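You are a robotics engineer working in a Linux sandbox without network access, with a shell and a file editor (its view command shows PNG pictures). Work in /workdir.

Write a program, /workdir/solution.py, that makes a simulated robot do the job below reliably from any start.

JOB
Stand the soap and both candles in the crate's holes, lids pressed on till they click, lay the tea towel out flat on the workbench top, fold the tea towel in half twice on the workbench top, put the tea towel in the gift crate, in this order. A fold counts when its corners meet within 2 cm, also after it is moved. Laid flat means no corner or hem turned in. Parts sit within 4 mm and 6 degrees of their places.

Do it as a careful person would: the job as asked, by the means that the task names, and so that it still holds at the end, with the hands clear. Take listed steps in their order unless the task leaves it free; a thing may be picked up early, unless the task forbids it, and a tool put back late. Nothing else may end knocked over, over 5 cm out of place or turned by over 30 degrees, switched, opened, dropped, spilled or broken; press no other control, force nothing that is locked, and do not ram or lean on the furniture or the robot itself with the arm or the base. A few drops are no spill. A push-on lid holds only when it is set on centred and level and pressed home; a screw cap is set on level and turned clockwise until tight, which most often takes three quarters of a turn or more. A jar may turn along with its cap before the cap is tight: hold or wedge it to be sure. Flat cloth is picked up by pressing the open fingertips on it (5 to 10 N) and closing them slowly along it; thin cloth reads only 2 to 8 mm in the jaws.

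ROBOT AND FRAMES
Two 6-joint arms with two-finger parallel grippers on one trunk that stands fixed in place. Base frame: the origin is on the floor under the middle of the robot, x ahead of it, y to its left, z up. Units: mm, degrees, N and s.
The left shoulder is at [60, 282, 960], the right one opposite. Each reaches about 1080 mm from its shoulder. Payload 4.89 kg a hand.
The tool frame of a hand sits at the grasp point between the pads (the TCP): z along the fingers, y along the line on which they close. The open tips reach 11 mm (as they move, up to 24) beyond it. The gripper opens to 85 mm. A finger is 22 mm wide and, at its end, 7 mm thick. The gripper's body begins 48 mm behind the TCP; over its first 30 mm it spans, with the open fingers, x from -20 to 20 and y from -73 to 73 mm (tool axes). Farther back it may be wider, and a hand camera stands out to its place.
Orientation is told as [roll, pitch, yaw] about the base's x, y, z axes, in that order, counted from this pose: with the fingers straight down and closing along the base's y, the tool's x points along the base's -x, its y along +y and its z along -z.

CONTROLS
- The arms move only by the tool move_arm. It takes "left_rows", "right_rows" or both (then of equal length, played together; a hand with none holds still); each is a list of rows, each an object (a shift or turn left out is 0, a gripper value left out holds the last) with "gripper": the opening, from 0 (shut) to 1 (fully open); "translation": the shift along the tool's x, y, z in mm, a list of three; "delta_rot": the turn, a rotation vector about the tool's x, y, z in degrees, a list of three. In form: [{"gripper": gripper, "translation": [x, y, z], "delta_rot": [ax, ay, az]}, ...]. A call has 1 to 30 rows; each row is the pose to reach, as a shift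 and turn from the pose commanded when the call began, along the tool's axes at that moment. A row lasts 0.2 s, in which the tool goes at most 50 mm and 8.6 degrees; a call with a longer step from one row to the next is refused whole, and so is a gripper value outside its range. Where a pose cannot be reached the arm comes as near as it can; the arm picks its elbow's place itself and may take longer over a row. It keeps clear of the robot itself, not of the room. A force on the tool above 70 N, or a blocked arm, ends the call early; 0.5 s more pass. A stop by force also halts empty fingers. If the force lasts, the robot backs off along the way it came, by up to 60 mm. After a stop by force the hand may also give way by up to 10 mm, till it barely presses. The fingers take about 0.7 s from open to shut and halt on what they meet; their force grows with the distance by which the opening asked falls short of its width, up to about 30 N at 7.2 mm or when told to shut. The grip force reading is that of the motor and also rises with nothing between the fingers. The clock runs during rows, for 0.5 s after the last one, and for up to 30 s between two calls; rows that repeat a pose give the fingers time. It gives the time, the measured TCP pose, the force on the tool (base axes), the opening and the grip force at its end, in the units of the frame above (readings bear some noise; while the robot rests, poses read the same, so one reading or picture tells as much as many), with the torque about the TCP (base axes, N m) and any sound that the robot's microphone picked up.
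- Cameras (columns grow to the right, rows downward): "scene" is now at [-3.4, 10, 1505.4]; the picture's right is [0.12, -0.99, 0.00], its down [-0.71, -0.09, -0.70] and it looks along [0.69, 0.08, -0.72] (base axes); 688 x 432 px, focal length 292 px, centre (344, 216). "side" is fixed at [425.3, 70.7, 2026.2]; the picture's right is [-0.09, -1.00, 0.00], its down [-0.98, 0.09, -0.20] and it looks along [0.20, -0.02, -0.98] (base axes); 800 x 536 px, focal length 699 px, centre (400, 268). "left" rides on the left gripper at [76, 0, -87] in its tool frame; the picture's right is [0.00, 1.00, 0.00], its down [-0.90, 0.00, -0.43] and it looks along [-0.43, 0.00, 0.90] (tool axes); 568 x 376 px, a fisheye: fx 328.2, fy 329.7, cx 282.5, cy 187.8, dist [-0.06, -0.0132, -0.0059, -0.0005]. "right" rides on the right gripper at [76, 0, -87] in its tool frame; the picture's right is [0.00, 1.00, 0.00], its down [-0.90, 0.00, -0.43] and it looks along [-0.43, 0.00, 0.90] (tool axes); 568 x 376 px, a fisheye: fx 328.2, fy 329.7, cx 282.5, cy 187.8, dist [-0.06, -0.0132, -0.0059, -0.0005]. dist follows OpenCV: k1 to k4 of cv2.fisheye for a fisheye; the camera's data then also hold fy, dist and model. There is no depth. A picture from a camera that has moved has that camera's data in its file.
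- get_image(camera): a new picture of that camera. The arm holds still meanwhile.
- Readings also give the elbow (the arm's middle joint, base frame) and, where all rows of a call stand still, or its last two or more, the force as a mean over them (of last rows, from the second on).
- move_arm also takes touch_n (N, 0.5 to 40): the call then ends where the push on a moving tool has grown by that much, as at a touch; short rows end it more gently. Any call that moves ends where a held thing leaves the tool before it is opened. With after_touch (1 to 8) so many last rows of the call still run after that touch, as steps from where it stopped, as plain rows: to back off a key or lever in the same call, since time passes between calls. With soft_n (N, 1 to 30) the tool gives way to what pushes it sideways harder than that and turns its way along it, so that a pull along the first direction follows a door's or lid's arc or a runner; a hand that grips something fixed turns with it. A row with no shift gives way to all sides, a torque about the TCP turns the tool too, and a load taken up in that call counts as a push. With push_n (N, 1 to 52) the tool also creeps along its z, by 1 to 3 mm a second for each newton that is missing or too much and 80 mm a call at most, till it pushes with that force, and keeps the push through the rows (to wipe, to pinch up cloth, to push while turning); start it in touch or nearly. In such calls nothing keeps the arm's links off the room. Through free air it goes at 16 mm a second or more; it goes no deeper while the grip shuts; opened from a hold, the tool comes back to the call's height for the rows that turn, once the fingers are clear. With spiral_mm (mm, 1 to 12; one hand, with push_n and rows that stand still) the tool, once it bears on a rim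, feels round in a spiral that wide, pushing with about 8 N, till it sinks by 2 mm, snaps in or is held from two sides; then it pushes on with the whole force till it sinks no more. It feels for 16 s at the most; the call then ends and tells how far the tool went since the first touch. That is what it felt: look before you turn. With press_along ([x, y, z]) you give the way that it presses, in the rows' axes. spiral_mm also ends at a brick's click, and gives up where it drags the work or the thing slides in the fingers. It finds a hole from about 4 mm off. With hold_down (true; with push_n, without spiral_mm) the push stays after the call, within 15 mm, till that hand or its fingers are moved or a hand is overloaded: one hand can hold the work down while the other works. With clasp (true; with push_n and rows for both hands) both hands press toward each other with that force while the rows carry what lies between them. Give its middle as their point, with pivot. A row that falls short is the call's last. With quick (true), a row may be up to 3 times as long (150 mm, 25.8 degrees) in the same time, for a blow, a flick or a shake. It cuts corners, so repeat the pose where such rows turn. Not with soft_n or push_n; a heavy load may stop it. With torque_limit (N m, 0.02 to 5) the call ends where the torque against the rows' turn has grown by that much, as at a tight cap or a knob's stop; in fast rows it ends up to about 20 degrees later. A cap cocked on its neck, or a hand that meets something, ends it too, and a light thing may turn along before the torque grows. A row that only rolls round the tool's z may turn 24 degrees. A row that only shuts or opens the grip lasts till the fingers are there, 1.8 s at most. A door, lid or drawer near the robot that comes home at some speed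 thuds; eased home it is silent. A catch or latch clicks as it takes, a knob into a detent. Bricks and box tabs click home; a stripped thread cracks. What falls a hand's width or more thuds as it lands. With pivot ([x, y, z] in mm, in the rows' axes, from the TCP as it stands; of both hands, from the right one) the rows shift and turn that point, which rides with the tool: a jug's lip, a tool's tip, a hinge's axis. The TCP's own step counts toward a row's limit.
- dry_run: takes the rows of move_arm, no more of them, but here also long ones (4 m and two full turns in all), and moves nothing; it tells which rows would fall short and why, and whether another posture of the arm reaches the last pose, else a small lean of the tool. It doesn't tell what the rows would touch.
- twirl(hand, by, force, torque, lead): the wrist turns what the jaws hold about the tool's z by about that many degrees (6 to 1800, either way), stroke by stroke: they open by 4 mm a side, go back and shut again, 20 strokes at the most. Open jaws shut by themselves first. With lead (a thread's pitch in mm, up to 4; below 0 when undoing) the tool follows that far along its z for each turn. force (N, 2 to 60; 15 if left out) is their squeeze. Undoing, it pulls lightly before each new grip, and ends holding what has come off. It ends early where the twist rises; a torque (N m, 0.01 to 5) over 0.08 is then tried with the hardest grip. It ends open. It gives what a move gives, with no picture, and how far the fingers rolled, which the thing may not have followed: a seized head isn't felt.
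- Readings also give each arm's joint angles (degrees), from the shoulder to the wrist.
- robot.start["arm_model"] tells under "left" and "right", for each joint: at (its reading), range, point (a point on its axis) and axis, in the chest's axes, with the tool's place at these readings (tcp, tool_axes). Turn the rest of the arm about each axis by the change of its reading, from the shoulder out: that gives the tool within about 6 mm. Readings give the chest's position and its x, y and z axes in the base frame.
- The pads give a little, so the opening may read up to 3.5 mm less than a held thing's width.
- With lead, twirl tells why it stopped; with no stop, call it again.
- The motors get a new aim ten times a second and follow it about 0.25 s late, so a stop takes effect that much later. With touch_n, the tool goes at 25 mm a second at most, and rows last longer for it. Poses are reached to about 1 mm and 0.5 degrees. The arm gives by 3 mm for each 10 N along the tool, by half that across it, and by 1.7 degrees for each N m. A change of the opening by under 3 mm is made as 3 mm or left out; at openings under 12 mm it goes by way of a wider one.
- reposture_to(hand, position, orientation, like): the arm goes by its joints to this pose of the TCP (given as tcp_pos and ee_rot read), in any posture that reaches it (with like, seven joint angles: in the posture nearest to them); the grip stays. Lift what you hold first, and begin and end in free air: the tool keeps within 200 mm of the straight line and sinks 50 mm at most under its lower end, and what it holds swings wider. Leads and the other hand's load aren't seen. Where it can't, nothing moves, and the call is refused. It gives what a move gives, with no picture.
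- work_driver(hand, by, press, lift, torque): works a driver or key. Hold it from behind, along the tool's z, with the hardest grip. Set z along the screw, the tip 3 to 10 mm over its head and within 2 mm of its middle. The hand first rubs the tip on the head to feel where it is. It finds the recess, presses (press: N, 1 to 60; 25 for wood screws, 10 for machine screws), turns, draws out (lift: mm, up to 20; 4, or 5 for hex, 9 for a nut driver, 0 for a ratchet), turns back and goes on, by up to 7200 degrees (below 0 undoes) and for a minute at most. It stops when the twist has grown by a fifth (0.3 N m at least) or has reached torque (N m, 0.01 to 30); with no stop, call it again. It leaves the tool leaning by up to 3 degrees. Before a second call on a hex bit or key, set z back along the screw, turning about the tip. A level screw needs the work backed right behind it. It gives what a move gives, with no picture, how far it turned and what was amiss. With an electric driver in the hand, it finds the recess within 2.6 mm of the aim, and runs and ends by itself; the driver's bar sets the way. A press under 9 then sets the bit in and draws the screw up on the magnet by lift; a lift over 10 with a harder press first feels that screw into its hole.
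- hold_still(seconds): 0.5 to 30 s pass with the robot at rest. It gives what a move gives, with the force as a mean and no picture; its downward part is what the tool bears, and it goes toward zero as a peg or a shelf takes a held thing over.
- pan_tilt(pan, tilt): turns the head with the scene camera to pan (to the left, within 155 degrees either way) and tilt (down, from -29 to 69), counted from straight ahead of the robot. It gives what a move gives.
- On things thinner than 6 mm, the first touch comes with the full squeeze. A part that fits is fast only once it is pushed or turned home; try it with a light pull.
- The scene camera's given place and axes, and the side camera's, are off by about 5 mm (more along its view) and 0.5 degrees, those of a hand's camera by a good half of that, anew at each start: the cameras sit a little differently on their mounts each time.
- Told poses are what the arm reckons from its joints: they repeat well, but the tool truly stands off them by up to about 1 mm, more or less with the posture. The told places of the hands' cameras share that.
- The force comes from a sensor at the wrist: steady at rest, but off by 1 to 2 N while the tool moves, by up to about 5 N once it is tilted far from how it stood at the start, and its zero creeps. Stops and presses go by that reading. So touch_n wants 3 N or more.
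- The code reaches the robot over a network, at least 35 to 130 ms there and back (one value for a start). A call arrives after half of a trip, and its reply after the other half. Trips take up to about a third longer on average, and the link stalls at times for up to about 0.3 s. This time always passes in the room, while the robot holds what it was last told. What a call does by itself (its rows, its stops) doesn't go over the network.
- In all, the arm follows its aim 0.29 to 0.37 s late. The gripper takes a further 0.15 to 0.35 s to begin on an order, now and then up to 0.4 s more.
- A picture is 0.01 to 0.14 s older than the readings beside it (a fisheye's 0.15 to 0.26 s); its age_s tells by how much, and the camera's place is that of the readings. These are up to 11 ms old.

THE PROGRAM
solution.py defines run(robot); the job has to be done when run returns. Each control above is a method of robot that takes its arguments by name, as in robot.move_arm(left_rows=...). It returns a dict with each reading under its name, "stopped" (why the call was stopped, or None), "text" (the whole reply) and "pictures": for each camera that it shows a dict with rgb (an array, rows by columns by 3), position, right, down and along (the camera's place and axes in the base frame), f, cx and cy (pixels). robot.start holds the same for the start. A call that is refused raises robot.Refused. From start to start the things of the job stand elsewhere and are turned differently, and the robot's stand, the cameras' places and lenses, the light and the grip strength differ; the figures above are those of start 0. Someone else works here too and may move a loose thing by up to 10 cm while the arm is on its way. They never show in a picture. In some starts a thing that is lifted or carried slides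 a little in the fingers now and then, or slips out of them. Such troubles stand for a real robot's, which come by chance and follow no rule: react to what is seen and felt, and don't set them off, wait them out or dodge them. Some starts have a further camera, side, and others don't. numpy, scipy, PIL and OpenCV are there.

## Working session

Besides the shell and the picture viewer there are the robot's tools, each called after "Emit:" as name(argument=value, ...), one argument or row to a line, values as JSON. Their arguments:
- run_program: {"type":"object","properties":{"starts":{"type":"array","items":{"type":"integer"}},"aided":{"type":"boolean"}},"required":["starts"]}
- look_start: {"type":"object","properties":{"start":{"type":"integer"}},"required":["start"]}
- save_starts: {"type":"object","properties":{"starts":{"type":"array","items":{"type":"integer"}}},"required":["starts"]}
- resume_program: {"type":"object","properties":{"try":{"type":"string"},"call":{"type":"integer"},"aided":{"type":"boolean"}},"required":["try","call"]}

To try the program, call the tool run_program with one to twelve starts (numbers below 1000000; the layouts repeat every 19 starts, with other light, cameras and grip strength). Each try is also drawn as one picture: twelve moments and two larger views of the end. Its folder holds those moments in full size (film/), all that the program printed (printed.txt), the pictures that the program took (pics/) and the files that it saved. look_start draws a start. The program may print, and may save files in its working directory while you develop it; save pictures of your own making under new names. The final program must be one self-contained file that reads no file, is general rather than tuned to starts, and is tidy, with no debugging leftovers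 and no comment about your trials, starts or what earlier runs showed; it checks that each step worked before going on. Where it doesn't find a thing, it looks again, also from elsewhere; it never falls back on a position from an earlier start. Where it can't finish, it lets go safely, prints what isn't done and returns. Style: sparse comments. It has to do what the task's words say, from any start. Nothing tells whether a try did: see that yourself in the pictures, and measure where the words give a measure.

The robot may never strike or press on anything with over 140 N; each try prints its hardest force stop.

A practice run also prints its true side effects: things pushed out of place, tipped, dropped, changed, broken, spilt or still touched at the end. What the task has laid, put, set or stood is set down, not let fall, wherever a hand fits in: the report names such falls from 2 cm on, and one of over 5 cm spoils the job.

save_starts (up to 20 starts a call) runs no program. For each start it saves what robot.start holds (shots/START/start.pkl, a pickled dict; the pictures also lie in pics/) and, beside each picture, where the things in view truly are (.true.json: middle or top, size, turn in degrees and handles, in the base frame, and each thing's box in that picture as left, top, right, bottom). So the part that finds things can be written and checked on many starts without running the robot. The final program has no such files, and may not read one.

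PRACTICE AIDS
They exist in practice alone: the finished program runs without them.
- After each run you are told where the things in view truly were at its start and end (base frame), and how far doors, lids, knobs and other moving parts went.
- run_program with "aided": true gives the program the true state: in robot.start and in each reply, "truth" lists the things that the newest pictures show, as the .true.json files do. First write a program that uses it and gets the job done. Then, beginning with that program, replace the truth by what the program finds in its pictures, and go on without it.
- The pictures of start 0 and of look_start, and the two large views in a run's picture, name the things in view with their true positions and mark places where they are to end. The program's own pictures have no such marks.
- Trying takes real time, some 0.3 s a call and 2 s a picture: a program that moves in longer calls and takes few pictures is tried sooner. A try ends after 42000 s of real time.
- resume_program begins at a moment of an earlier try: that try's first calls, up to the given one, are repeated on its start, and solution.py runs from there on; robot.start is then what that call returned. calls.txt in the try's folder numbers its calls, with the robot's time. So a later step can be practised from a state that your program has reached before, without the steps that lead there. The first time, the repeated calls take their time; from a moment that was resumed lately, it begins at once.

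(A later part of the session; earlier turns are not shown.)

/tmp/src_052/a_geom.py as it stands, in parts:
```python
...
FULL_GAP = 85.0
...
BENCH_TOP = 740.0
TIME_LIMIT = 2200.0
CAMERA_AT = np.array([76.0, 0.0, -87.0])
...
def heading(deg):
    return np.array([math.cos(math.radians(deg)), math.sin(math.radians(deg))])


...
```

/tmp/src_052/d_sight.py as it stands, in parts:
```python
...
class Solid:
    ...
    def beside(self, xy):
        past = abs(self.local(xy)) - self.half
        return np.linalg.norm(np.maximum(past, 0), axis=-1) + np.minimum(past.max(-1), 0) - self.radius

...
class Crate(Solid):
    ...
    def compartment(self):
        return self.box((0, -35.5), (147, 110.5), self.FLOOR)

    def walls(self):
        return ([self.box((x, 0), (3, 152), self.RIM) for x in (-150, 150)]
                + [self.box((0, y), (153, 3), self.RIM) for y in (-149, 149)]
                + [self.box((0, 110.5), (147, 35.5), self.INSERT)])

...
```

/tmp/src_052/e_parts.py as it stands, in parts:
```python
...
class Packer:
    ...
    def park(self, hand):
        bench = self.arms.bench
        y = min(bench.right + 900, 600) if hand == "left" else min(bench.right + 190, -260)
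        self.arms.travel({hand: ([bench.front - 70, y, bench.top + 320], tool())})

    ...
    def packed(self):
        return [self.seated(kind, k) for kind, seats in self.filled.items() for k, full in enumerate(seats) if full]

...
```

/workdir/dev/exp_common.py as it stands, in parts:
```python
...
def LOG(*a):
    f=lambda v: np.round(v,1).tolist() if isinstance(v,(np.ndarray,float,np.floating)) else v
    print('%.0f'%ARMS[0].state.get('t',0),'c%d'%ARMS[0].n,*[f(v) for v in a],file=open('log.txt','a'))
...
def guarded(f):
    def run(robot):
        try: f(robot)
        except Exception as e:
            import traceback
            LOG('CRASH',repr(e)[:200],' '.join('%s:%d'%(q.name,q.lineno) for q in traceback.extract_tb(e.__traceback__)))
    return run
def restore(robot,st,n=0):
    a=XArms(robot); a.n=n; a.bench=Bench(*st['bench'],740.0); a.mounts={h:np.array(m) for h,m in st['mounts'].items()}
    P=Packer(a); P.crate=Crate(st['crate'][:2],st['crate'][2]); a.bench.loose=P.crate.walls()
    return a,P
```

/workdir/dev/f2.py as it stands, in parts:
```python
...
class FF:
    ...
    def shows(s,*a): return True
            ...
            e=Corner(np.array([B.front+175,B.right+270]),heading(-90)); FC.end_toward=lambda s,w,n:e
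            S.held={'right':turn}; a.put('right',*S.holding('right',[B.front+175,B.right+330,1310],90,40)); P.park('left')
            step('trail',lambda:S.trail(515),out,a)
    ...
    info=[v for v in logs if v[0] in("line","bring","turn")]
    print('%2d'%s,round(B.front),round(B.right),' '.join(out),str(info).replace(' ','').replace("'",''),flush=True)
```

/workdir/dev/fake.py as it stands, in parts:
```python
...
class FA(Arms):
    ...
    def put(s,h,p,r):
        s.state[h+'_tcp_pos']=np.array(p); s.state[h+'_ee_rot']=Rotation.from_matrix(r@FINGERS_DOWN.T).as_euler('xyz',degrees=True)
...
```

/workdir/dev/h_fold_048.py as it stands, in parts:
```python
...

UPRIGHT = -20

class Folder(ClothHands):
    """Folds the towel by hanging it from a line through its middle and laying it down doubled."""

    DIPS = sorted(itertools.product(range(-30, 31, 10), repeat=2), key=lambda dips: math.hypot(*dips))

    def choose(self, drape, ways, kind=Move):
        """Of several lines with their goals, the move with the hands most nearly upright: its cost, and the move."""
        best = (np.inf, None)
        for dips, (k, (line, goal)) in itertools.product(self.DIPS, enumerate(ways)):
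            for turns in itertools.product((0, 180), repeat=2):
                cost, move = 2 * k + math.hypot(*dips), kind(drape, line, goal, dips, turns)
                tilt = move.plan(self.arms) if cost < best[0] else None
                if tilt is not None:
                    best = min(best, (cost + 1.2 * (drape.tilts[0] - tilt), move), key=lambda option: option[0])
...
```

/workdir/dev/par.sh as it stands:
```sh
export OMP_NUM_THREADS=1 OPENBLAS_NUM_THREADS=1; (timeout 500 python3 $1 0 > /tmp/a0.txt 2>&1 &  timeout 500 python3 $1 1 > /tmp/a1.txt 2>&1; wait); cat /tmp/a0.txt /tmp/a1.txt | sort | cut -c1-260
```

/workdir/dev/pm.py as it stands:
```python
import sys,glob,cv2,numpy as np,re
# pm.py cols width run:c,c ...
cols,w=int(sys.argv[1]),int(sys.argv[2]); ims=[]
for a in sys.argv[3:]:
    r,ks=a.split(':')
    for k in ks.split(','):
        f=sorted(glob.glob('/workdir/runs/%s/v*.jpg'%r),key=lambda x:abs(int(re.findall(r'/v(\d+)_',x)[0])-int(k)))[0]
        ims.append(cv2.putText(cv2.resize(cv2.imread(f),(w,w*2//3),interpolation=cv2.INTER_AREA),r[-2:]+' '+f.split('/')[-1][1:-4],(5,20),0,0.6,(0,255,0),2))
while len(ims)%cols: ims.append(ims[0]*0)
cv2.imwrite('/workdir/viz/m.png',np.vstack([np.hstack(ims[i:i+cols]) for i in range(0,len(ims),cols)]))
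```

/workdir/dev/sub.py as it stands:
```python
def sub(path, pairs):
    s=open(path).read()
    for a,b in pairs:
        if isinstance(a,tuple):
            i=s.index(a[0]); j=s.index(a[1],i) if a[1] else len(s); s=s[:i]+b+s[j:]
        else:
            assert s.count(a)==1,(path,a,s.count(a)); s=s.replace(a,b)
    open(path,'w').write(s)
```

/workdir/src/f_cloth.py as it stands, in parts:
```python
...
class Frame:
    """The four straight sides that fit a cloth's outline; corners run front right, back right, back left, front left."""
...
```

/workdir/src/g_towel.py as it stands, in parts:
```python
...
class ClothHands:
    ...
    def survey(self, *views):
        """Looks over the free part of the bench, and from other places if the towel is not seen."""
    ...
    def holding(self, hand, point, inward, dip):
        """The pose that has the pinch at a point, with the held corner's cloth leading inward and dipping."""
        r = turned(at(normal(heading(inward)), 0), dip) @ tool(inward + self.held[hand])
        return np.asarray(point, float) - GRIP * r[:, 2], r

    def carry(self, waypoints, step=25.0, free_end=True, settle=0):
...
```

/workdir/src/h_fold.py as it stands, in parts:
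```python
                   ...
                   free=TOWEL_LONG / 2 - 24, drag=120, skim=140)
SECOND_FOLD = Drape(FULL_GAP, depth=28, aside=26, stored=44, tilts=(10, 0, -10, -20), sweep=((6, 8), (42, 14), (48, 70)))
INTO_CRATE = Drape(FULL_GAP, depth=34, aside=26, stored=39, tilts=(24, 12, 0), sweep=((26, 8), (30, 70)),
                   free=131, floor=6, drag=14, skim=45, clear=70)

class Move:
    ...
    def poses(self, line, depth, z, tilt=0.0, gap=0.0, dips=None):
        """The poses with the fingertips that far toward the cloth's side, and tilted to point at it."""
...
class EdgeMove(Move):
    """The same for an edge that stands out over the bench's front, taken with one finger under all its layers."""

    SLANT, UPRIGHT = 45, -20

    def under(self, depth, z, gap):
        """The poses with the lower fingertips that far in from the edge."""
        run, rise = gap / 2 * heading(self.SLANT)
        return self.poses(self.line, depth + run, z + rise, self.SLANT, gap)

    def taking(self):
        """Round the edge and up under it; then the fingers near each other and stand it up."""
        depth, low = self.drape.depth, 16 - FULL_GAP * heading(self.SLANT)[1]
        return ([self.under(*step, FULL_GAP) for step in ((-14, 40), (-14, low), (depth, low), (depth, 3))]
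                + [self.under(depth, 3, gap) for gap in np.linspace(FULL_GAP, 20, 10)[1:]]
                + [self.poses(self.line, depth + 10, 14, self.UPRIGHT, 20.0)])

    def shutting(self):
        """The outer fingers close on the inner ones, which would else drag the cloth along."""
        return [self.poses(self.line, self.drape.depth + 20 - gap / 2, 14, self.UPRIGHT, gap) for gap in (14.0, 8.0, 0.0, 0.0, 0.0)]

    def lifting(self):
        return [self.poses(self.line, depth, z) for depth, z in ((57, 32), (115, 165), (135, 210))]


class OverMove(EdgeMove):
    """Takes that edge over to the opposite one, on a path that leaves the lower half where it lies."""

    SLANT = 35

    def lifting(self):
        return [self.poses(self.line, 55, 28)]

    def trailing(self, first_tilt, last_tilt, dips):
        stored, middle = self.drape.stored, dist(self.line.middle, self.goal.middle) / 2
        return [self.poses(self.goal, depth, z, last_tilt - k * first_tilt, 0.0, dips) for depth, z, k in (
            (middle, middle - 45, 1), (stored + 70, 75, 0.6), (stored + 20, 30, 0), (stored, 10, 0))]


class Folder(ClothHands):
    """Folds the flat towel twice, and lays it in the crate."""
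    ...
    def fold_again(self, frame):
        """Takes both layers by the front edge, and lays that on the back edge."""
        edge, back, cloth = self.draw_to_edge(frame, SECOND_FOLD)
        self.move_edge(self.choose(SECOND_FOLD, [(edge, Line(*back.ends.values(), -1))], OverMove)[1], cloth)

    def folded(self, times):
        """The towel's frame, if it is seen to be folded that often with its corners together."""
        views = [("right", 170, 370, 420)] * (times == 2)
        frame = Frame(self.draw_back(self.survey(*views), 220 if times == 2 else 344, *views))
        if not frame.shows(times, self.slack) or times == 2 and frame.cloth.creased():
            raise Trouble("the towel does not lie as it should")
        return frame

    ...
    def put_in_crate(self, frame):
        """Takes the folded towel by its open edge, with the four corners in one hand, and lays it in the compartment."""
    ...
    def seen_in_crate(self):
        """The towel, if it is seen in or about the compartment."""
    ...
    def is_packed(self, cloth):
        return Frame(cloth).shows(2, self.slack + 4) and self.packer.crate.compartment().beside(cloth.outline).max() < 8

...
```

```bash
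cd /workdir/dev; cat > /tmp/e2.py <<'E'
from sub import sub
sub('f2.py',[("a.put('right',*S.holding('right',[B.front+175,B.right+330,1310],90,40)); P.park('left')","""P.park('left'); a.put('right',*S.holding('right',[B.front+175,B.right+330,800],90,0)); S.look_closer=lambda h,c:c
            S.carry([{'right':S.holding('right',[B.front+175,B.right+330,z],90,40)} for z in (980,1310)],30)"""),
("' '.join(out),str(info)","' '.join(out),str([v[1:] if v[0]=='bring' else (v[1],v[3],v[4]) for v in info]).replace('array','')")])
E
PYTHONPATH=. python3 /tmp/e2.py; cd ..; STEPS=trail bash dev/par.sh dev/f2.py | cut -c1-150;  STEPS=f1,f2,crate bash dev/par.sh dev/f2.py | sed 's/room.*home [0-9]*([0-9]*s)//'
```

```text
 0 568 -530 room 18(0s) trail 29(1s) take 51(0s) trail 29(1s) take 42(0s) home 18(0s) []
 1 518 -380 room 18(1s) trail 20(1s) take 21(0s) trail 27(1s) take 27(1s) home 18(1s) []
 2 418 -580 room 17(1s) trail 20(1s) take 36(0s) trail 24(1s) take 29(0s) home 17(1s) []
 3 468 -480 room 31(0s) trail 20(1s) take 21(0s) trail 22(1s) take 13(0s) home 31(0s) []
 4 518 -480 room 83(0s) trail 20(1s) take 39(0s) trail 27(1s) take 28(0s) home 21(0s) []
 5 518 -480 room 33(1s) trail 20(1s) take 39(0s) trail 27(1s) take 28(0s) home 33(1s) []
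 6 418 -430 room 18(0s) trail 20(1s) take 21(0s) trail 22(1s) take 12(0s) home 18(0s) []
 7 418 -530 room 18(0s) trail 20(1s) take 21(0s) trail 24(1s) take 15(0s) home 18(0s) []
 8 518 -480 room 17(0s) trail 20(1s) take 39(0s) trail 27(1s) take 28(0s) home 17(0s) []
 9 468 -480 room 18(1s) trail 20(1s) take 21(0s) trail 22(1s) take 13(0s) home 18(1s) []
10 418 -480 room 84(0s) trail 20(1s) take 21(0s) trail 24(1s) take 14(0s) home 31(0s) []
11 468 -380 room 18(0s) trail 20(1s) take 21(0s) trail 27(1s) take 23(1s) home 13(0s) []
12 418 -480 room 18(0s) trail 20(1s) take 21(0s) trail 23(1s) take 14(0s) home 18(0s) []
13 418 -380 room 18(0s) trail 20(1s) take 21(0s) trail 23(1s) take 9(0s) home 18(0s) []
14 418 -430 room 18(0s) trail 20(1s) take 21(0s) trail 22(1s) take 12(0s) home 18(0s) []
15 468 -480 room 18(1s) trail 20(1s) take 21(0s) trail 22(1s) take 13(0s) home 18(1s) []
16 568 -480 room 83(0s) trail 20(1s) take 53(0s) trail 27(1s) take 50(0s) home 31(0s) []
17 468 -530 room 18(0s) trail 20(1s) take 39(0s) trail 24(1s) take 29(0s) home 18(0s) []
18 418 -530 room 52(1s) trail 20(1s) take 21(0s) trail 24(2s) take 15(0s) home 52(1s) []
 0 568 -530  [(180,(-10,10),(24,25,(-10,20))),(90,(0,0),(0,0,(0,0))),(([0.,-50.]),),(90,(0,0),(36,0,(0,0)))]
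 1 518 -380  [(0,(10,-10),(36,35,(20,-10))),(90,(0,0),(0,0,(0,0))),(([0.,0.]),),(90,(0,-10),(36,24,(0,-20)))]
 2 418 -580  [(180,(-10,10),(36,35,(-10,20))),(90,(0,10),(0,0,(0,10))),(([0.,0.]),),(90,(-10,20),(12,24,(-10,20)))]
 3 468 -480  [(180,(-10,10),(24,35,(-10,20))),(90,(0,0),(0,0,(0,0))),(([0.,0.]),),(90,(0,0),(12,24,(0,0)))]
 4 518 -480  [(180,(-10,10),(24,35,(-10,20))),(90,(0,0),(0,0,(0,0))),(([0.,-50.]),),(90,(0,0),(36,0,(0,0)))]
 5 518 -480  [(180,(-10,10),(24,35,(-10,20))),(90,(0,0),(0,0,(0,0))),(([0.,0.]),),(90,(0,0),(24,24,(0,0)))]
 6 418 -430  [(0,(10,-10),(24,35,(20,-10))),(90,(0,0),(0,0,(0,0))),(([0.,0.]),),(90,(0,0),(36,0,(0,0)))]
 7 418 -530  [(180,(-10,10),(24,35,(-10,20))),(90,(0,10),(0,0,(0,10))),(([0.,0.]),),(90,(0,10),(24,0,(0,10)))]
 8 518 -480  [(180,(-10,10),(24,35,(-10,20))),(90,(0,0),(0,0,(0,0))),(([0.,0.]),),(90,(0,0),(36,0,(0,-10)))]
 9 468 -480  [(180,(-10,10),(24,35,(-10,20))),(90,(0,0),(0,0,(0,0))),(([0.,0.]),),(90,(0,0),(24,24,(0,0)))]
10 418 -480  [(0,(10,-10),(36,35,(20,-10))),(90,(0,0),(0,0,(0,0))),(([0.,0.]),),(90,(0,10),(24,24,(0,10)))]
11 468 -380  [(0,(10,-10),(24,35,(20,-10))),(90,(0,0),(0,0,(0,0))),(([0.,-50.]),),(90,(0,0),(36,0,(0,-10)))]
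12 418 -480  [(0,(10,-10),(36,35,(20,-10))),(90,(0,0),(0,0,(0,0))),(([0.,0.]),),(90,(0,10),(36,0,(0,10)))]
13 418 -380  [(0,(10,-10),(24,35,(20,-10))),(90,(0,0),(0,0,(0,0))),(([0.,0.]),),(90,(0,0),(36,24,(0,0)))]
14 418 -430  [(0,(10,-10),(24,35,(20,-10))),(90,(0,0),(0,0,(0,0))),(([0.,0.]),),(90,(0,0),(36,0,(0,0)))]
15 468 -480  [(180,(-10,10),(24,35,(-10,20))),(90,(0,0),(0,0,(0,0))),(([0.,0.]),),(90,(0,0),(24,24,(0,0)))]
16 568 -480  [(180,(-10,10),(24,25,(-10,20))),(90,(0,0),(0,0,(0,0))),(([0.,0.]),),(90,(0,0),(36,24,(0,0)))]
17 468 -530  [(180,(-10,10),(24,35,(-10,20))),(90,(0,0),(0,0,(0,0))),(([0.,0.]),),(90,(0,0),(12,24,(0,0)))]
18 418 -530  [(180,(-10,10),(24,35,(-10,20))),(90,(0,10),(0,0,(0,10))),(([0.,0.]),),(90,(0,10),(12,24,(0,10)))]
```

```bash
cd /workdir; cat /tmp/body.py; cat dev/mk.sh; grep -n "STATE" runs/052_start22/log.txt | head -2; grep -n " c18[0-9] " runs/052_start22/log.txt | cut -c1-140; sed -n 178,186p runs/052_start22/calls.txt | cut -c1-120
```

```text
ST={'bench':(420.0,-428.0),'crate':[618.4,365.1,90.4],'mounts':{'left':[0.38,3.2,6.0,0.07,0.13,-0.08],'right':[-1.59,0.73,-0.17,-0.16,0.17,0.13]}}
def main(robot):
    a,P=restore(robot,ST,209)
    for k in P.filled: P.filled[k]=[True]*len(P.filled[k])
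    a.bench.loose=P.crate.walls()+P.packed()
    F=Folder(a,P)
    fr=Frame(F.survey()); LOG(fr.shows(1))
    F.fold_again(fr)
    F.slack=10
    fr=F.folded(2)
    F.put_in_crate(fr)
    cl=F.seen_in_crate()
    LOG('packed',cl and F.is_packed(cl), cl and P.crate.compartment().beside(cl.outline).max())
    F.take_out(cl)
    TW(a,'end')
run=guarded(main)
#!/bin/bash
# experiment build: mk.sh < body
cd /workdir; cat $(ls src/[a-y]_*.py) dev/exp_common.py - > solution.py; python3 -m py_compile solution.py; date
26:186 c98 STATE {'bench': (466.5, -477.5), 'crate': [651.5, 314.2, 268.9], 'mounts': {'left': [0.09, 1.66, 1.02, 0.2, -0.21, -0.23], 'right': [0.66, -1.06, 1.88, 0.09, -0.03, 0.15]}, 'home': [654.4, 198.5, 261.2]}
181:1255 c553 STATE {'bench': (466.5, -477.5), 'crate': [651.6, 314.1, 269.0], 'mounts': {'left': [0.09, 1.66, 1.02, 0.2, -0.21, -0.23], 'right': [0.66, -1.06, 1.88, 0.09, -0.03, 0.15]}, 'home': [654.4, 198.5, 261.2]}
54:390 c183 TW survey [[324, 76, 1], [328, 552, 1], [32, 552, 2], [28, 78, 1]] 1.0 9.0
55:390 c183 frame [25.9, 75.9] [308.8, 480.8, 310.2, 477.6] skew 1.7 stray 3.0 blunt 2.5
56:394 c185 take right [26.9, 76.5] True False [3.3, 2.7]
57:406 c188 pinched right 42.0 0 30 2.4
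178 380.4 s move_arm
179 381.8 s move_arm
180 385.4 s move_arm
181 389.5 s move_arm
182 389.6 s get_image
183 389.9 s get_image
184 393.7 s move_arm
185 393.8 s get_image
186 395.5 s move_arm
```

```bash
cd /workdir; cat > /tmp/body.py <<'E'
ST={'bench':(420.0,-428.0),'crate':[618.4,365.1,90.4],'mounts':{'left':[0.38,3.2,6.0,0.07,0.13,-0.08],'right':[-1.59,0.73,-0.17,-0.16,0.17,0.13]}}
def main(robot):
    a,P=restore(robot,ST,209)
    for k in P.filled: P.filled[k]=[True]*len(P.filled[k])
    a.bench.loose=P.crate.walls()+P.packed()
    F=Folder(a,P)
    fr=Frame(F.survey()); LOG(fr.shows(1))
    F.fold_again(fr)
    F.slack=10
    fr=F.folded(2)
    F.put_in_crate(fr)
    cl=F.seen_in_crate()
    LOG('packed',cl and F.is_packed(cl), cl and P.crate.compartment().beside(cl.outline).max())
run=guarded(main)
E
bash dev/mk.sh < /tmp/body.py
```

```text
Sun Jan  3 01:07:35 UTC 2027
```

Emit:
resume_program(
  try="032_start14",
  call=209,
  aided=true,
)

```text
start 14: the program ran to its end; ended at 569 s after 46 calls; force stops 0; side effects: none; picture: runs/053_start14/film.png
truly, at the start (base frame, mm): green potted candle middle [626.0, 171.0, 770.0], turned 86.0 degrees; green potted candle middle [638.0, 354.0, 770.0], turned 86.0 degrees; purple soap bar middle [659.0, 261.0, 770.0], turned 94.0 degrees; wooden candle lid middle [724.0, 186.0, 756.0], turned 86.0 degrees; wooden candle lid middle [734.0, 326.0, 756.0], turned 86.0 degrees; tea towel middle [684.0, -299.0, 765.0], its own corners [[678.0, -331.0, 741.0], [769.0, -223.0, 741.0], [653.0, -237.0, 763.0], [548.0, -383.0, 741.0]], 18% lying open; workbench top top [648.0, 160.0, 740.0], turned -90.0 degrees; gift crate top [679.0, 259.0, 746.0], turned 86.0 degrees; ribbon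 rack leaflet middle [851.0, -60.0, 991.0], turned -90.0 degrees; gift crate middle [644.0, 262.0, 756.0], turned 86.0 degrees; candle pyramid leaflet middle [851.0, 380.0, 991.0], turned -90.0 degrees
truly, at the end (base frame, mm): green potted candle middle [509.0, 266.0, 770.0], turned 90.0 degrees; green potted candle middle [507.0, 461.0, 770.0], turned 105.0 degrees; purple soap bar middle [508.0, 362.0, 770.0], turned 90.0 degrees; wooden candle lid middle [509.0, 266.0, 797.0], turned 90.0 degrees; wooden candle lid middle [507.0, 461.0, 797.0], turned 89.0 degrees; tea towel middle [550.0, -95.0, 744.0], its own corners [[486.0, 18.0, 745.0], [492.0, 14.0, 754.0], [466.0, 19.0, 741.0], [465.0, 20.0, 743.0]], 26% lying open; workbench top top [648.0, 160.0, 740.0], turned -90.0 degrees; gift crate top [653.0, 364.0, 746.0], turned 90.0 degrees; ribbon rack leaflet middle [851.0, -60.0, 991.0], turned -90.0 degrees; gift crate middle [618.0, 364.0, 756.0], turned 90.0 degrees
```

```bash
cd /workdir; cut -c1-170 runs/053_start14/log.txt; cd dev; ls ../runs/053_start14/*.jpg | xargs -n1 basename | tr '\n' ' '; cd ..; python3 dev/pm.py 3 600 053_start14:230,232,235,238,243,255
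```

```text
470 c213 TW survey [[19, 257, 6], [15, 263, 1], [342, 257, 1], [343, 256, 3]] 0.5 11.0
470 c213 frame [14.8, 253.2] [329.9, 240.1, 328.3, 243.3] skew 2.1 stray 5.6 blunt 6.5
470 c213 True
480 c217 wiped [[1.1, -0.4, 2.1], [0.9, 0.3, 2.2]] [[2.0, 0.0, 5.0], [1.0, -0.0, 5.0]]
488 c222 TW survey [[-29, 258, 0], [-28, 263, -12], [294, 256, 1], [295, 255, 3]] 0.5 11.0
488 c222 edge [2.1, 1.6] 89.7 -3.3
488 c222 line 90 (0, 0) (0, 0) (0, 0, (0, 0))
496 c227 edges 1149 1.0
509 c230 TW stood [[19, 276, 38], [4, 274, 40], [294, 256, 1], [295, 255, 3]] 0.5 42.0
511 c232 TW pinch [[24, 272, 39], [22, 273, 35], [294, 256, 1], [295, 255, 3]] 0.5 39.0
517 c234 slack 6.9 [[-0.4, -2.0, 0.2], [-0.9, 1.9, 0.0]] [2.8, 2.8]
517 c235 TW hung [[131, 262, 148], [130, 263, 143], [296, 257, 1], [297, 256, 3]] 0.3 148.0
522 c237 TW down [[252, 264, 38], [251, 265, 33], [303, 256, 1], [304, 255, 3]] 0.3 38.0
537 c243 TW survey [[282, 256, 7], [276, 261, 17], [303, 256, 1], [304, 255, 3]] 0.3 20.0
537 c243 frame [136.3, 246.7] [169.1, 238.6, 164.8, 245.5] skew 3.9 stray 3.8 blunt 3.7
537 c243 creased 12.600000381469727
540 c245 edges 552 1.0
568 c255 TW survey [[66, 446, 5], [72, 442, 14], [46, 447, 1], [45, 448, 3]] 0.3 20.0
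568 c255 frame [42.6, 212.7] [167.3, 242.9, 172.6, 238.2] skew 2.2 stray 3.9 blunt 3.0
568 c255 creased 57.099998474121094
568 c255 TROUBLE the towel does not lie as it should
568 c255 CRASH Trouble('the towel does not lie as it should') run:2407 main:2426 put_in_crate:2303 folded:2266
v213_survey.jpg v222_survey.jpg v230_stood.jpg v232_pinch.jpg v235_hung.jpg v237_down.jpg v243_survey.jpg v255_survey.jpg 
```

View /workdir/viz/m.png

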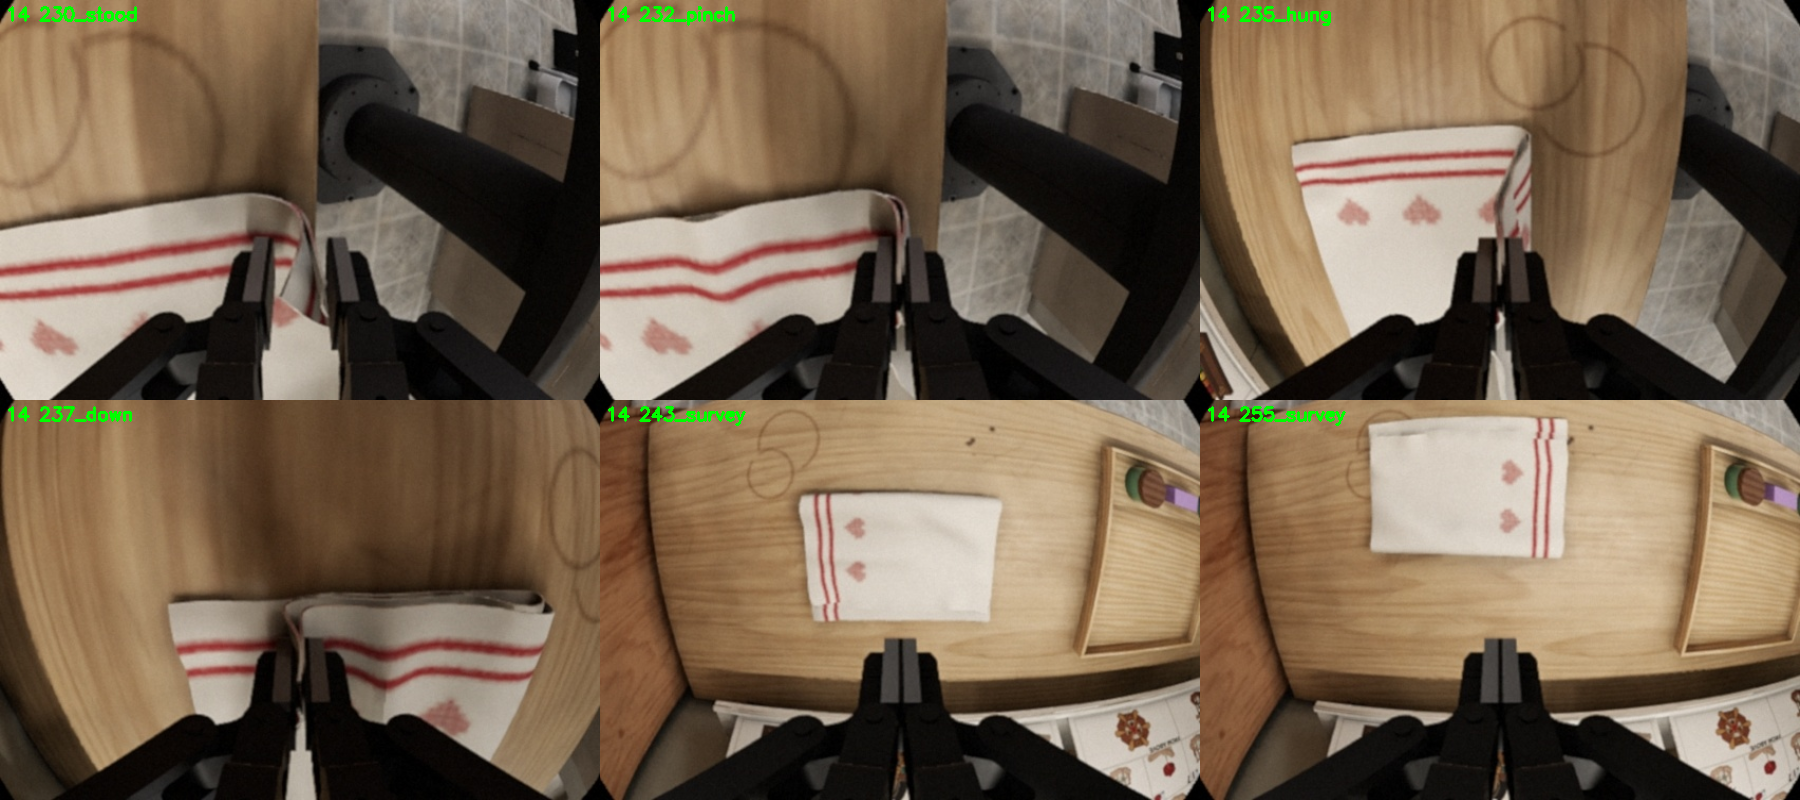

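```bash
cd /workdir; sed -i 's/stored=44, tilts=(10, 0,/stored=26, tilts=(0,/; s/stored=39, tilts=(24/stored=35, tilts=(24/; s/free=131, floor=6/free=135, floor=6/' src/h_fold.py; grep -n "= Drape" src/h_fold.py; STEPS=f2 bash dev/par.sh dev/f2.py | sed 's/room.*s) f2//' | cut -c1-90; bash dev/mk.sh < /tmp/body.py
```

```text
33:FIRST_FOLD = Drape(48, depth=3, aside=20, stored=24, tilts=(35, 25, 15, 0), sweep=((30, 16), (40, 70)),
35:SECOND_FOLD = Drape(FULL_GAP, depth=28, aside=26, stored=26, tilts=(0, -10, -20), sweep=((6, 8), (42, 14), (48, 70)))
36:INTO_CRATE = Drape(FULL_GAP, depth=34, aside=26, stored=35, tilts=(24, 12, 0), sweep=((26, 8), (30, 70)),
 0 568 -530  23(2s) home 18(0s) [(90,(0,0),(0,-10,(0,0)))]
 1 518 -380  20(2s) home 18(1s) [(90,(0,0),(0,-10,(0,0)))]
 2 418 -580  23(2s) home 17(1s) [(90,(0,10),(0,-10,(0,10)))]
 3 468 -480  23(2s) home 31(0s) [(90,(0,0),(0,-10,(0,0)))]
 4 518 -480  23(2s) home 21(0s) [(90,(0,0),(0,-10,(0,0)))]
 5 518 -480  23(2s) home 33(1s) [(90,(0,0),(0,-10,(0,0)))]
 6 418 -430  23(2s) home 18(0s) [(90,(0,0),(0,-10,(0,0)))]
 7 418 -530  23(2s) home 18(0s) [(90,(0,10),(0,-10,(0,10)))]
 8 518 -480  23(2s) home 17(0s) [(90,(0,0),(0,-10,(0,0)))]
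 9 468 -480  23(2s) home 18(1s) [(90,(0,0),(0,-10,(0,0)))]
10 418 -480  23(2s) home 31(0s) [(90,(0,0),(0,-10,(0,0)))]
11 468 -380  17(2s) home 13(0s) [(90,(0,0),(0,-10,(0,0)))]
12 418 -480  23(2s) home 18(0s) [(90,(0,0),(0,-10,(0,0)))]
13 418 -380  15(2s) home 18(0s) [(90,(0,0),(0,-10,(0,0)))]
14 418 -430  23(2s) home 18(0s) [(90,(0,0),(0,-10,(0,0)))]
15 468 -480  23(2s) home 18(1s) [(90,(0,0),(0,-10,(0,0)))]
16 568 -480  23(2s) home 31(0s) [(90,(0,0),(0,-10,(0,0)))]
17 468 -530  23(2s) home 18(0s) [(90,(0,0),(0,-10,(0,0)))]
18 418 -530  23(2s) home 39(1s) [(90,(0,10),(0,-10,(0,10)))]
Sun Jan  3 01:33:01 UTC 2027
```

Emit:
resume_program(
  try="032_start14",
  call=209,
  aided=true,
)

```text
start 14: the program ran to its end; ended at 662 s after 83 calls; force stops 0; side effects: none; picture: runs/054_start14/film.png
truly, at the start (base frame, mm): green potted candle middle [626.0, 171.0, 770.0], turned 86.0 degrees; green potted candle middle [638.0, 354.0, 770.0], turned 86.0 degrees; purple soap bar middle [659.0, 261.0, 770.0], turned 94.0 degrees; wooden candle lid middle [724.0, 186.0, 756.0], turned 86.0 degrees; wooden candle lid middle [734.0, 326.0, 756.0], turned 86.0 degrees; tea towel middle [684.0, -299.0, 765.0], its own corners [[678.0, -331.0, 741.0], [769.0, -223.0, 741.0], [653.0, -237.0, 763.0], [548.0, -383.0, 741.0]], 18% lying open; workbench top top [648.0, 160.0, 740.0], turned -90.0 degrees; gift crate top [679.0, 259.0, 746.0], turned 86.0 degrees; ribbon rack leaflet middle [851.0, -60.0, 991.0], turned -90.0 degrees; gift crate middle [644.0, 262.0, 756.0], turned 86.0 degrees; candle pyramid leaflet middle [851.0, 380.0, 991.0], turned -90.0 degrees
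truly, at the end (base frame, mm): green potted candle middle [509.0, 266.0, 770.0], turned 90.0 degrees; green potted candle middle [507.0, 461.0, 770.0], turned 105.0 degrees; purple soap bar middle [508.0, 362.0, 770.0], turned 90.0 degrees; wooden candle lid middle [509.0, 266.0, 797.0], turned 90.0 degrees; wooden candle lid middle [507.0, 461.0, 797.0], turned 89.0 degrees; tea towel middle [643.0, 370.0, 749.0], its own corners [[553.0, 471.0, 749.0], [555.0, 469.0, 756.0], [557.0, 474.0, 747.0], [551.0, 474.0, 747.0]], 26% lying open; workbench top top [648.0, 160.0, 740.0], turned -90.0 degrees; gift crate top [653.0, 364.0, 746.0], turned 90.0 degrees; candle pyramid leaflet middle [851.0, 380.0, 991.0], turned -90.0 degrees; gift crate middle [618.0, 364.0, 756.0], turned 90.0 degrees; yellow baby t-shirt middle [678.0, 650.0, 763.0], its own corners (two of the hem, then the upper outer ends) [[734.0, 601.0, 775.0], [582.0, 600.0, 742.0], [664.0, 746.0, 741.0], [753.0, 618.0, 767.0]], the middle of its top edge [745.0, 605.0, 742.0], 25% lying open; ribbon rack leaflet middle [851.0, -60.0, 991.0], turned -90.0 degrees
```

```bash
cd /workdir; cut -c1-150 runs/054_start14/log.txt | tail -n +6
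```

```text
488 c222 edge [2.9, 1.7] 89.9 -3.0
488 c222 line 90 (0, 0) (0, 0) (0, -10, (0, 0))
497 c227 edges 1155 1.0
510 c230 TW stood [[20, 276, 37], [6, 273, 39], [295, 257, 1], [296, 256, 3]] 0.5 42.0
512 c232 TW pinch [[24, 270, 39], [21, 270, 34], [295, 257, 1], [296, 256, 3]] 0.5 39.0
518 c234 slack 8.8 [[-0.8, -2.7, 0.2], [0.0, 2.9, -0.2]] [2.8, 2.8]
518 c235 TW hung [[127, 260, 148], [127, 260, 141], [297, 257, 1], [298, 256, 3]] 0.3 148.0
522 c237 TW down [[267, 261, 38], [267, 262, 32], [300, 255, 1], [303, 254, 3]] 0.2 38.0
538 c243 TW survey [[305, 255, 4], [291, 257, 12], [301, 255, 1], [304, 254, 2]] 0.3 16.0
538 c243 frame [141.6, 249.3] [167.4, 241.1, 166.2, 241.8] skew 5.5 stray 3.8 blunt 4.5
538 c243 creased 16.299999237060547
541 c245 edges 544 1.0
569 c255 TW survey [[50, 446, 3], [61, 444, 11], [54, 446, 1], [52, 447, 3]] 0.3 16.0
569 c255 frame [45.6, 210.3] [170.0, 241.2, 167.7, 240.1] skew 1.1 stray 4.4 blunt 3.6
569 c255 creased 9.300000190734863
581 c259 wiped [[0.7, -0.2, 4.4], [1.3, -0.1, 3.0]] [[2.0, -0.0, 5.0], [1.0, 1.0, 5.0]]
588 c264 TW survey [[-35, 445, -9], [-32, 443, 5], [-32, 445, -10], [-34, 447, -9]] 0.3 16.0
588 c264 edge [-0.5, 0.9] 90.6 3.7
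588 c264 bring [0.0, 0.0]
599 c267 slide [0.1, 0.1] -0.0
599 c267 line 90 (0, 0) (0, 10) (36, 0, (0, 0))
608 c272 edges 799 1.0
612 c273 SHORT [[-48.0, -0.0, 10.0], [-47.0, -0.0, 14.0]] t's body; short by 3.0 mm and 0.0 degrees) left joints allow a turn about the tool's z of: [
621 c276 TW stood [[11, 441, 44], [25, 438, 43], [-7, 437, 15], [0, 443, 30]] 0.2 46.0
624 c278 TW pinch [[22, 441, 50], [28, 438, 46], [9, 438, 12], [14, 444, 25]] 0.2 51.0
639 c281 slack 18.3 [[-1.9, -1.8, 1.2], [0.0, 2.2, -1.2]] [6.4, 12.0]
639 c282 TW hung [[314, 902, 234], [319, 899, 234], [340, 900, 199], [332, 906, 211]] 0.1 235.0
645 c284 TW down [[187, 903, 59], [193, 900, 55], [188, 901, 17], [188, 907, 30]] 0.2 59.0
662 c292 TW packed [[133, 899, 9], [135, 897, 16], [137, 902, 7], [131, 902, 7]] 0.3 20.0
662 c292 frame [159.5, 76.5] [166.5, 239.8, 163.7, 234.9] skew 0.1 stray 2.5 blunt 3.2
662 c292 packed True -8.9
```

```bash
cd /workdir/dev; cat > /tmp/e3.py <<'E'
from sub import sub
sub('../src/h_fold.py',[
(('    SLANT, UPRIGHT = 45, -20','    def shutting'),'''    UPRIGHT = -20

    def under(self, depth, z, slant, gap=FULL_GAP):
        """The poses with the lower fingertips that far in from the edge."""
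        run, rise = gap / 2 * heading(slant)
        return self.poses(self.line, depth + run, z + rise, slant, gap)

    def taking(self):
        """Round the edge and up under it; then the fingers near each other and stand it up."""
        depth = self.drape.depth
        return ([self.under(*step) for step in ((-14, 40, 33), (-14, -31, 33), (depth, -43, 44), (depth, -20, 44))]
                + [self.under(depth, 3, 35, gap) for gap in np.linspace(FULL_GAP, 20, 10)]
                + [self.poses(self.line, depth + 10, 14, self.UPRIGHT, 20.0)])

'''),
('''    SLANT = 35

''',''),
])
sub('../src/a_geom.py',[('TIME_LIMIT = 2200.0','TIME_LIMIT = 1150.0')])
E
PYTHONPATH=. python3 /tmp/e3.py; cd ..; STEPS=f2,crate bash dev/par.sh dev/f2.py | sed 's/room.*s) f2//' | cut -c1-130; bash dev/full.sh
```

```text
 0 568 -530  20(2s) crate 18(15s) home 18(0s) [(90,(0,0),(0,-10,(0,0))),(([0.,-50.]),),(90,(0,0),(36,0,(0,0)))]
 1 518 -380  20(2s) crate 18(4s) home 18(1s) [(90,(0,0),(0,-10,(0,0))),(([0.,0.]),),(90,(0,-10),(36,24,(0,-20)))]
 2 418 -580  20(2s) crate 18(2s) home 17(1s) [(90,(0,10),(0,-10,(0,10))),(([0.,0.]),),(90,(0,10),(12,24,(0,10)))]
 3 468 -480  20(2s) crate 20(2s) home 31(0s) [(90,(0,0),(0,-10,(0,0))),(([0.,0.]),),(90,(0,0),(24,24,(0,0)))]
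 4 518 -480  20(2s) crate 20(14s) home 21(0s) [(90,(0,0),(0,-10,(0,0))),(([0.,-50.]),),(90,(0,0),(36,0,(0,0)))]
 5 518 -480  20(2s) crate 20(2s) home 33(1s) [(90,(0,0),(0,-10,(0,0))),(([0.,0.]),),(90,(0,0),(24,24,(0,0)))]
 6 418 -430  20(2s) crate 18(8s) home 18(0s) [(90,(0,0),(0,-10,(0,0))),(([0.,0.]),),(90,(0,0),(36,0,(0,0)))]
 7 418 -530  20(2s) crate 18(7s) home 18(0s) [(90,(0,10),(0,-10,(0,10))),(([0.,0.]),),(90,(0,10),(24,0,(0,10)))]
 8 518 -480  20(2s) crate 18(10s) home 17(0s) [(90,(0,0),(0,-10,(0,0))),(([0.,0.]),),(90,(0,0),(36,0,(0,-10)))]
 9 468 -480  20(2s) crate 18(2s) home 18(1s) [(90,(0,0),(0,-10,(0,0))),(([0.,0.]),),(90,(0,0),(24,24,(0,0)))]
10 418 -480  20(2s) crate 20(2s) home 31(0s) [(90,(0,0),(0,-10,(0,0))),(([0.,0.]),),(90,(0,0),(12,24,(0,0)))]
11 468 -380  17(2s) crate 18(15s) home 18(0s) [(90,(0,0),(0,-10,(0,0))),(([0.,-50.]),),(90,(0,0),(36,0,(0,-10)))]
12 418 -480  20(2s) crate 18(6s) home 18(0s) [(90,(0,0),(0,-10,(0,0))),(([0.,0.]),),(90,(0,0),(24,0,(0,0)))]
13 418 -380  15(3s) crate 17(2s) home 18(0s) [(90,(0,0),(0,-10,(0,0))),(([0.,0.]),),(90,(0,0),(36,24,(0,0)))]
14 418 -430  20(2s) crate 18(8s) home 18(0s) [(90,(0,0),(0,-10,(0,0))),(([0.,0.]),),(90,(0,0),(36,0,(0,0)))]
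15 468 -480  20(2s) crate 18(2s) home 18(1s) [(90,(0,0),(0,-10,(0,0))),(([0.,0.]),),(90,(0,0),(24,24,(0,0)))]
16 568 -480  20(2s) crate 20(2s) home 31(0s) [(90,(0,0),(0,-10,(0,0))),(([0.,0.]),),(90,(0,0),(36,24,(0,0)))]
17 468 -530  20(2s) crate 18(2s) home 18(0s) [(90,(0,0),(0,-10,(0,0))),(([0.,0.]),),(90,(0,0),(12,24,(0,0)))]
18 418 -530  20(2s) crate 20(2s) home 52(1s) [(90,(0,10),(0,-10,(0,10))),(([0.,0.]),),(90,(0,10),(12,24,(0,10)))]
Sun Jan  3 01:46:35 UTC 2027
```

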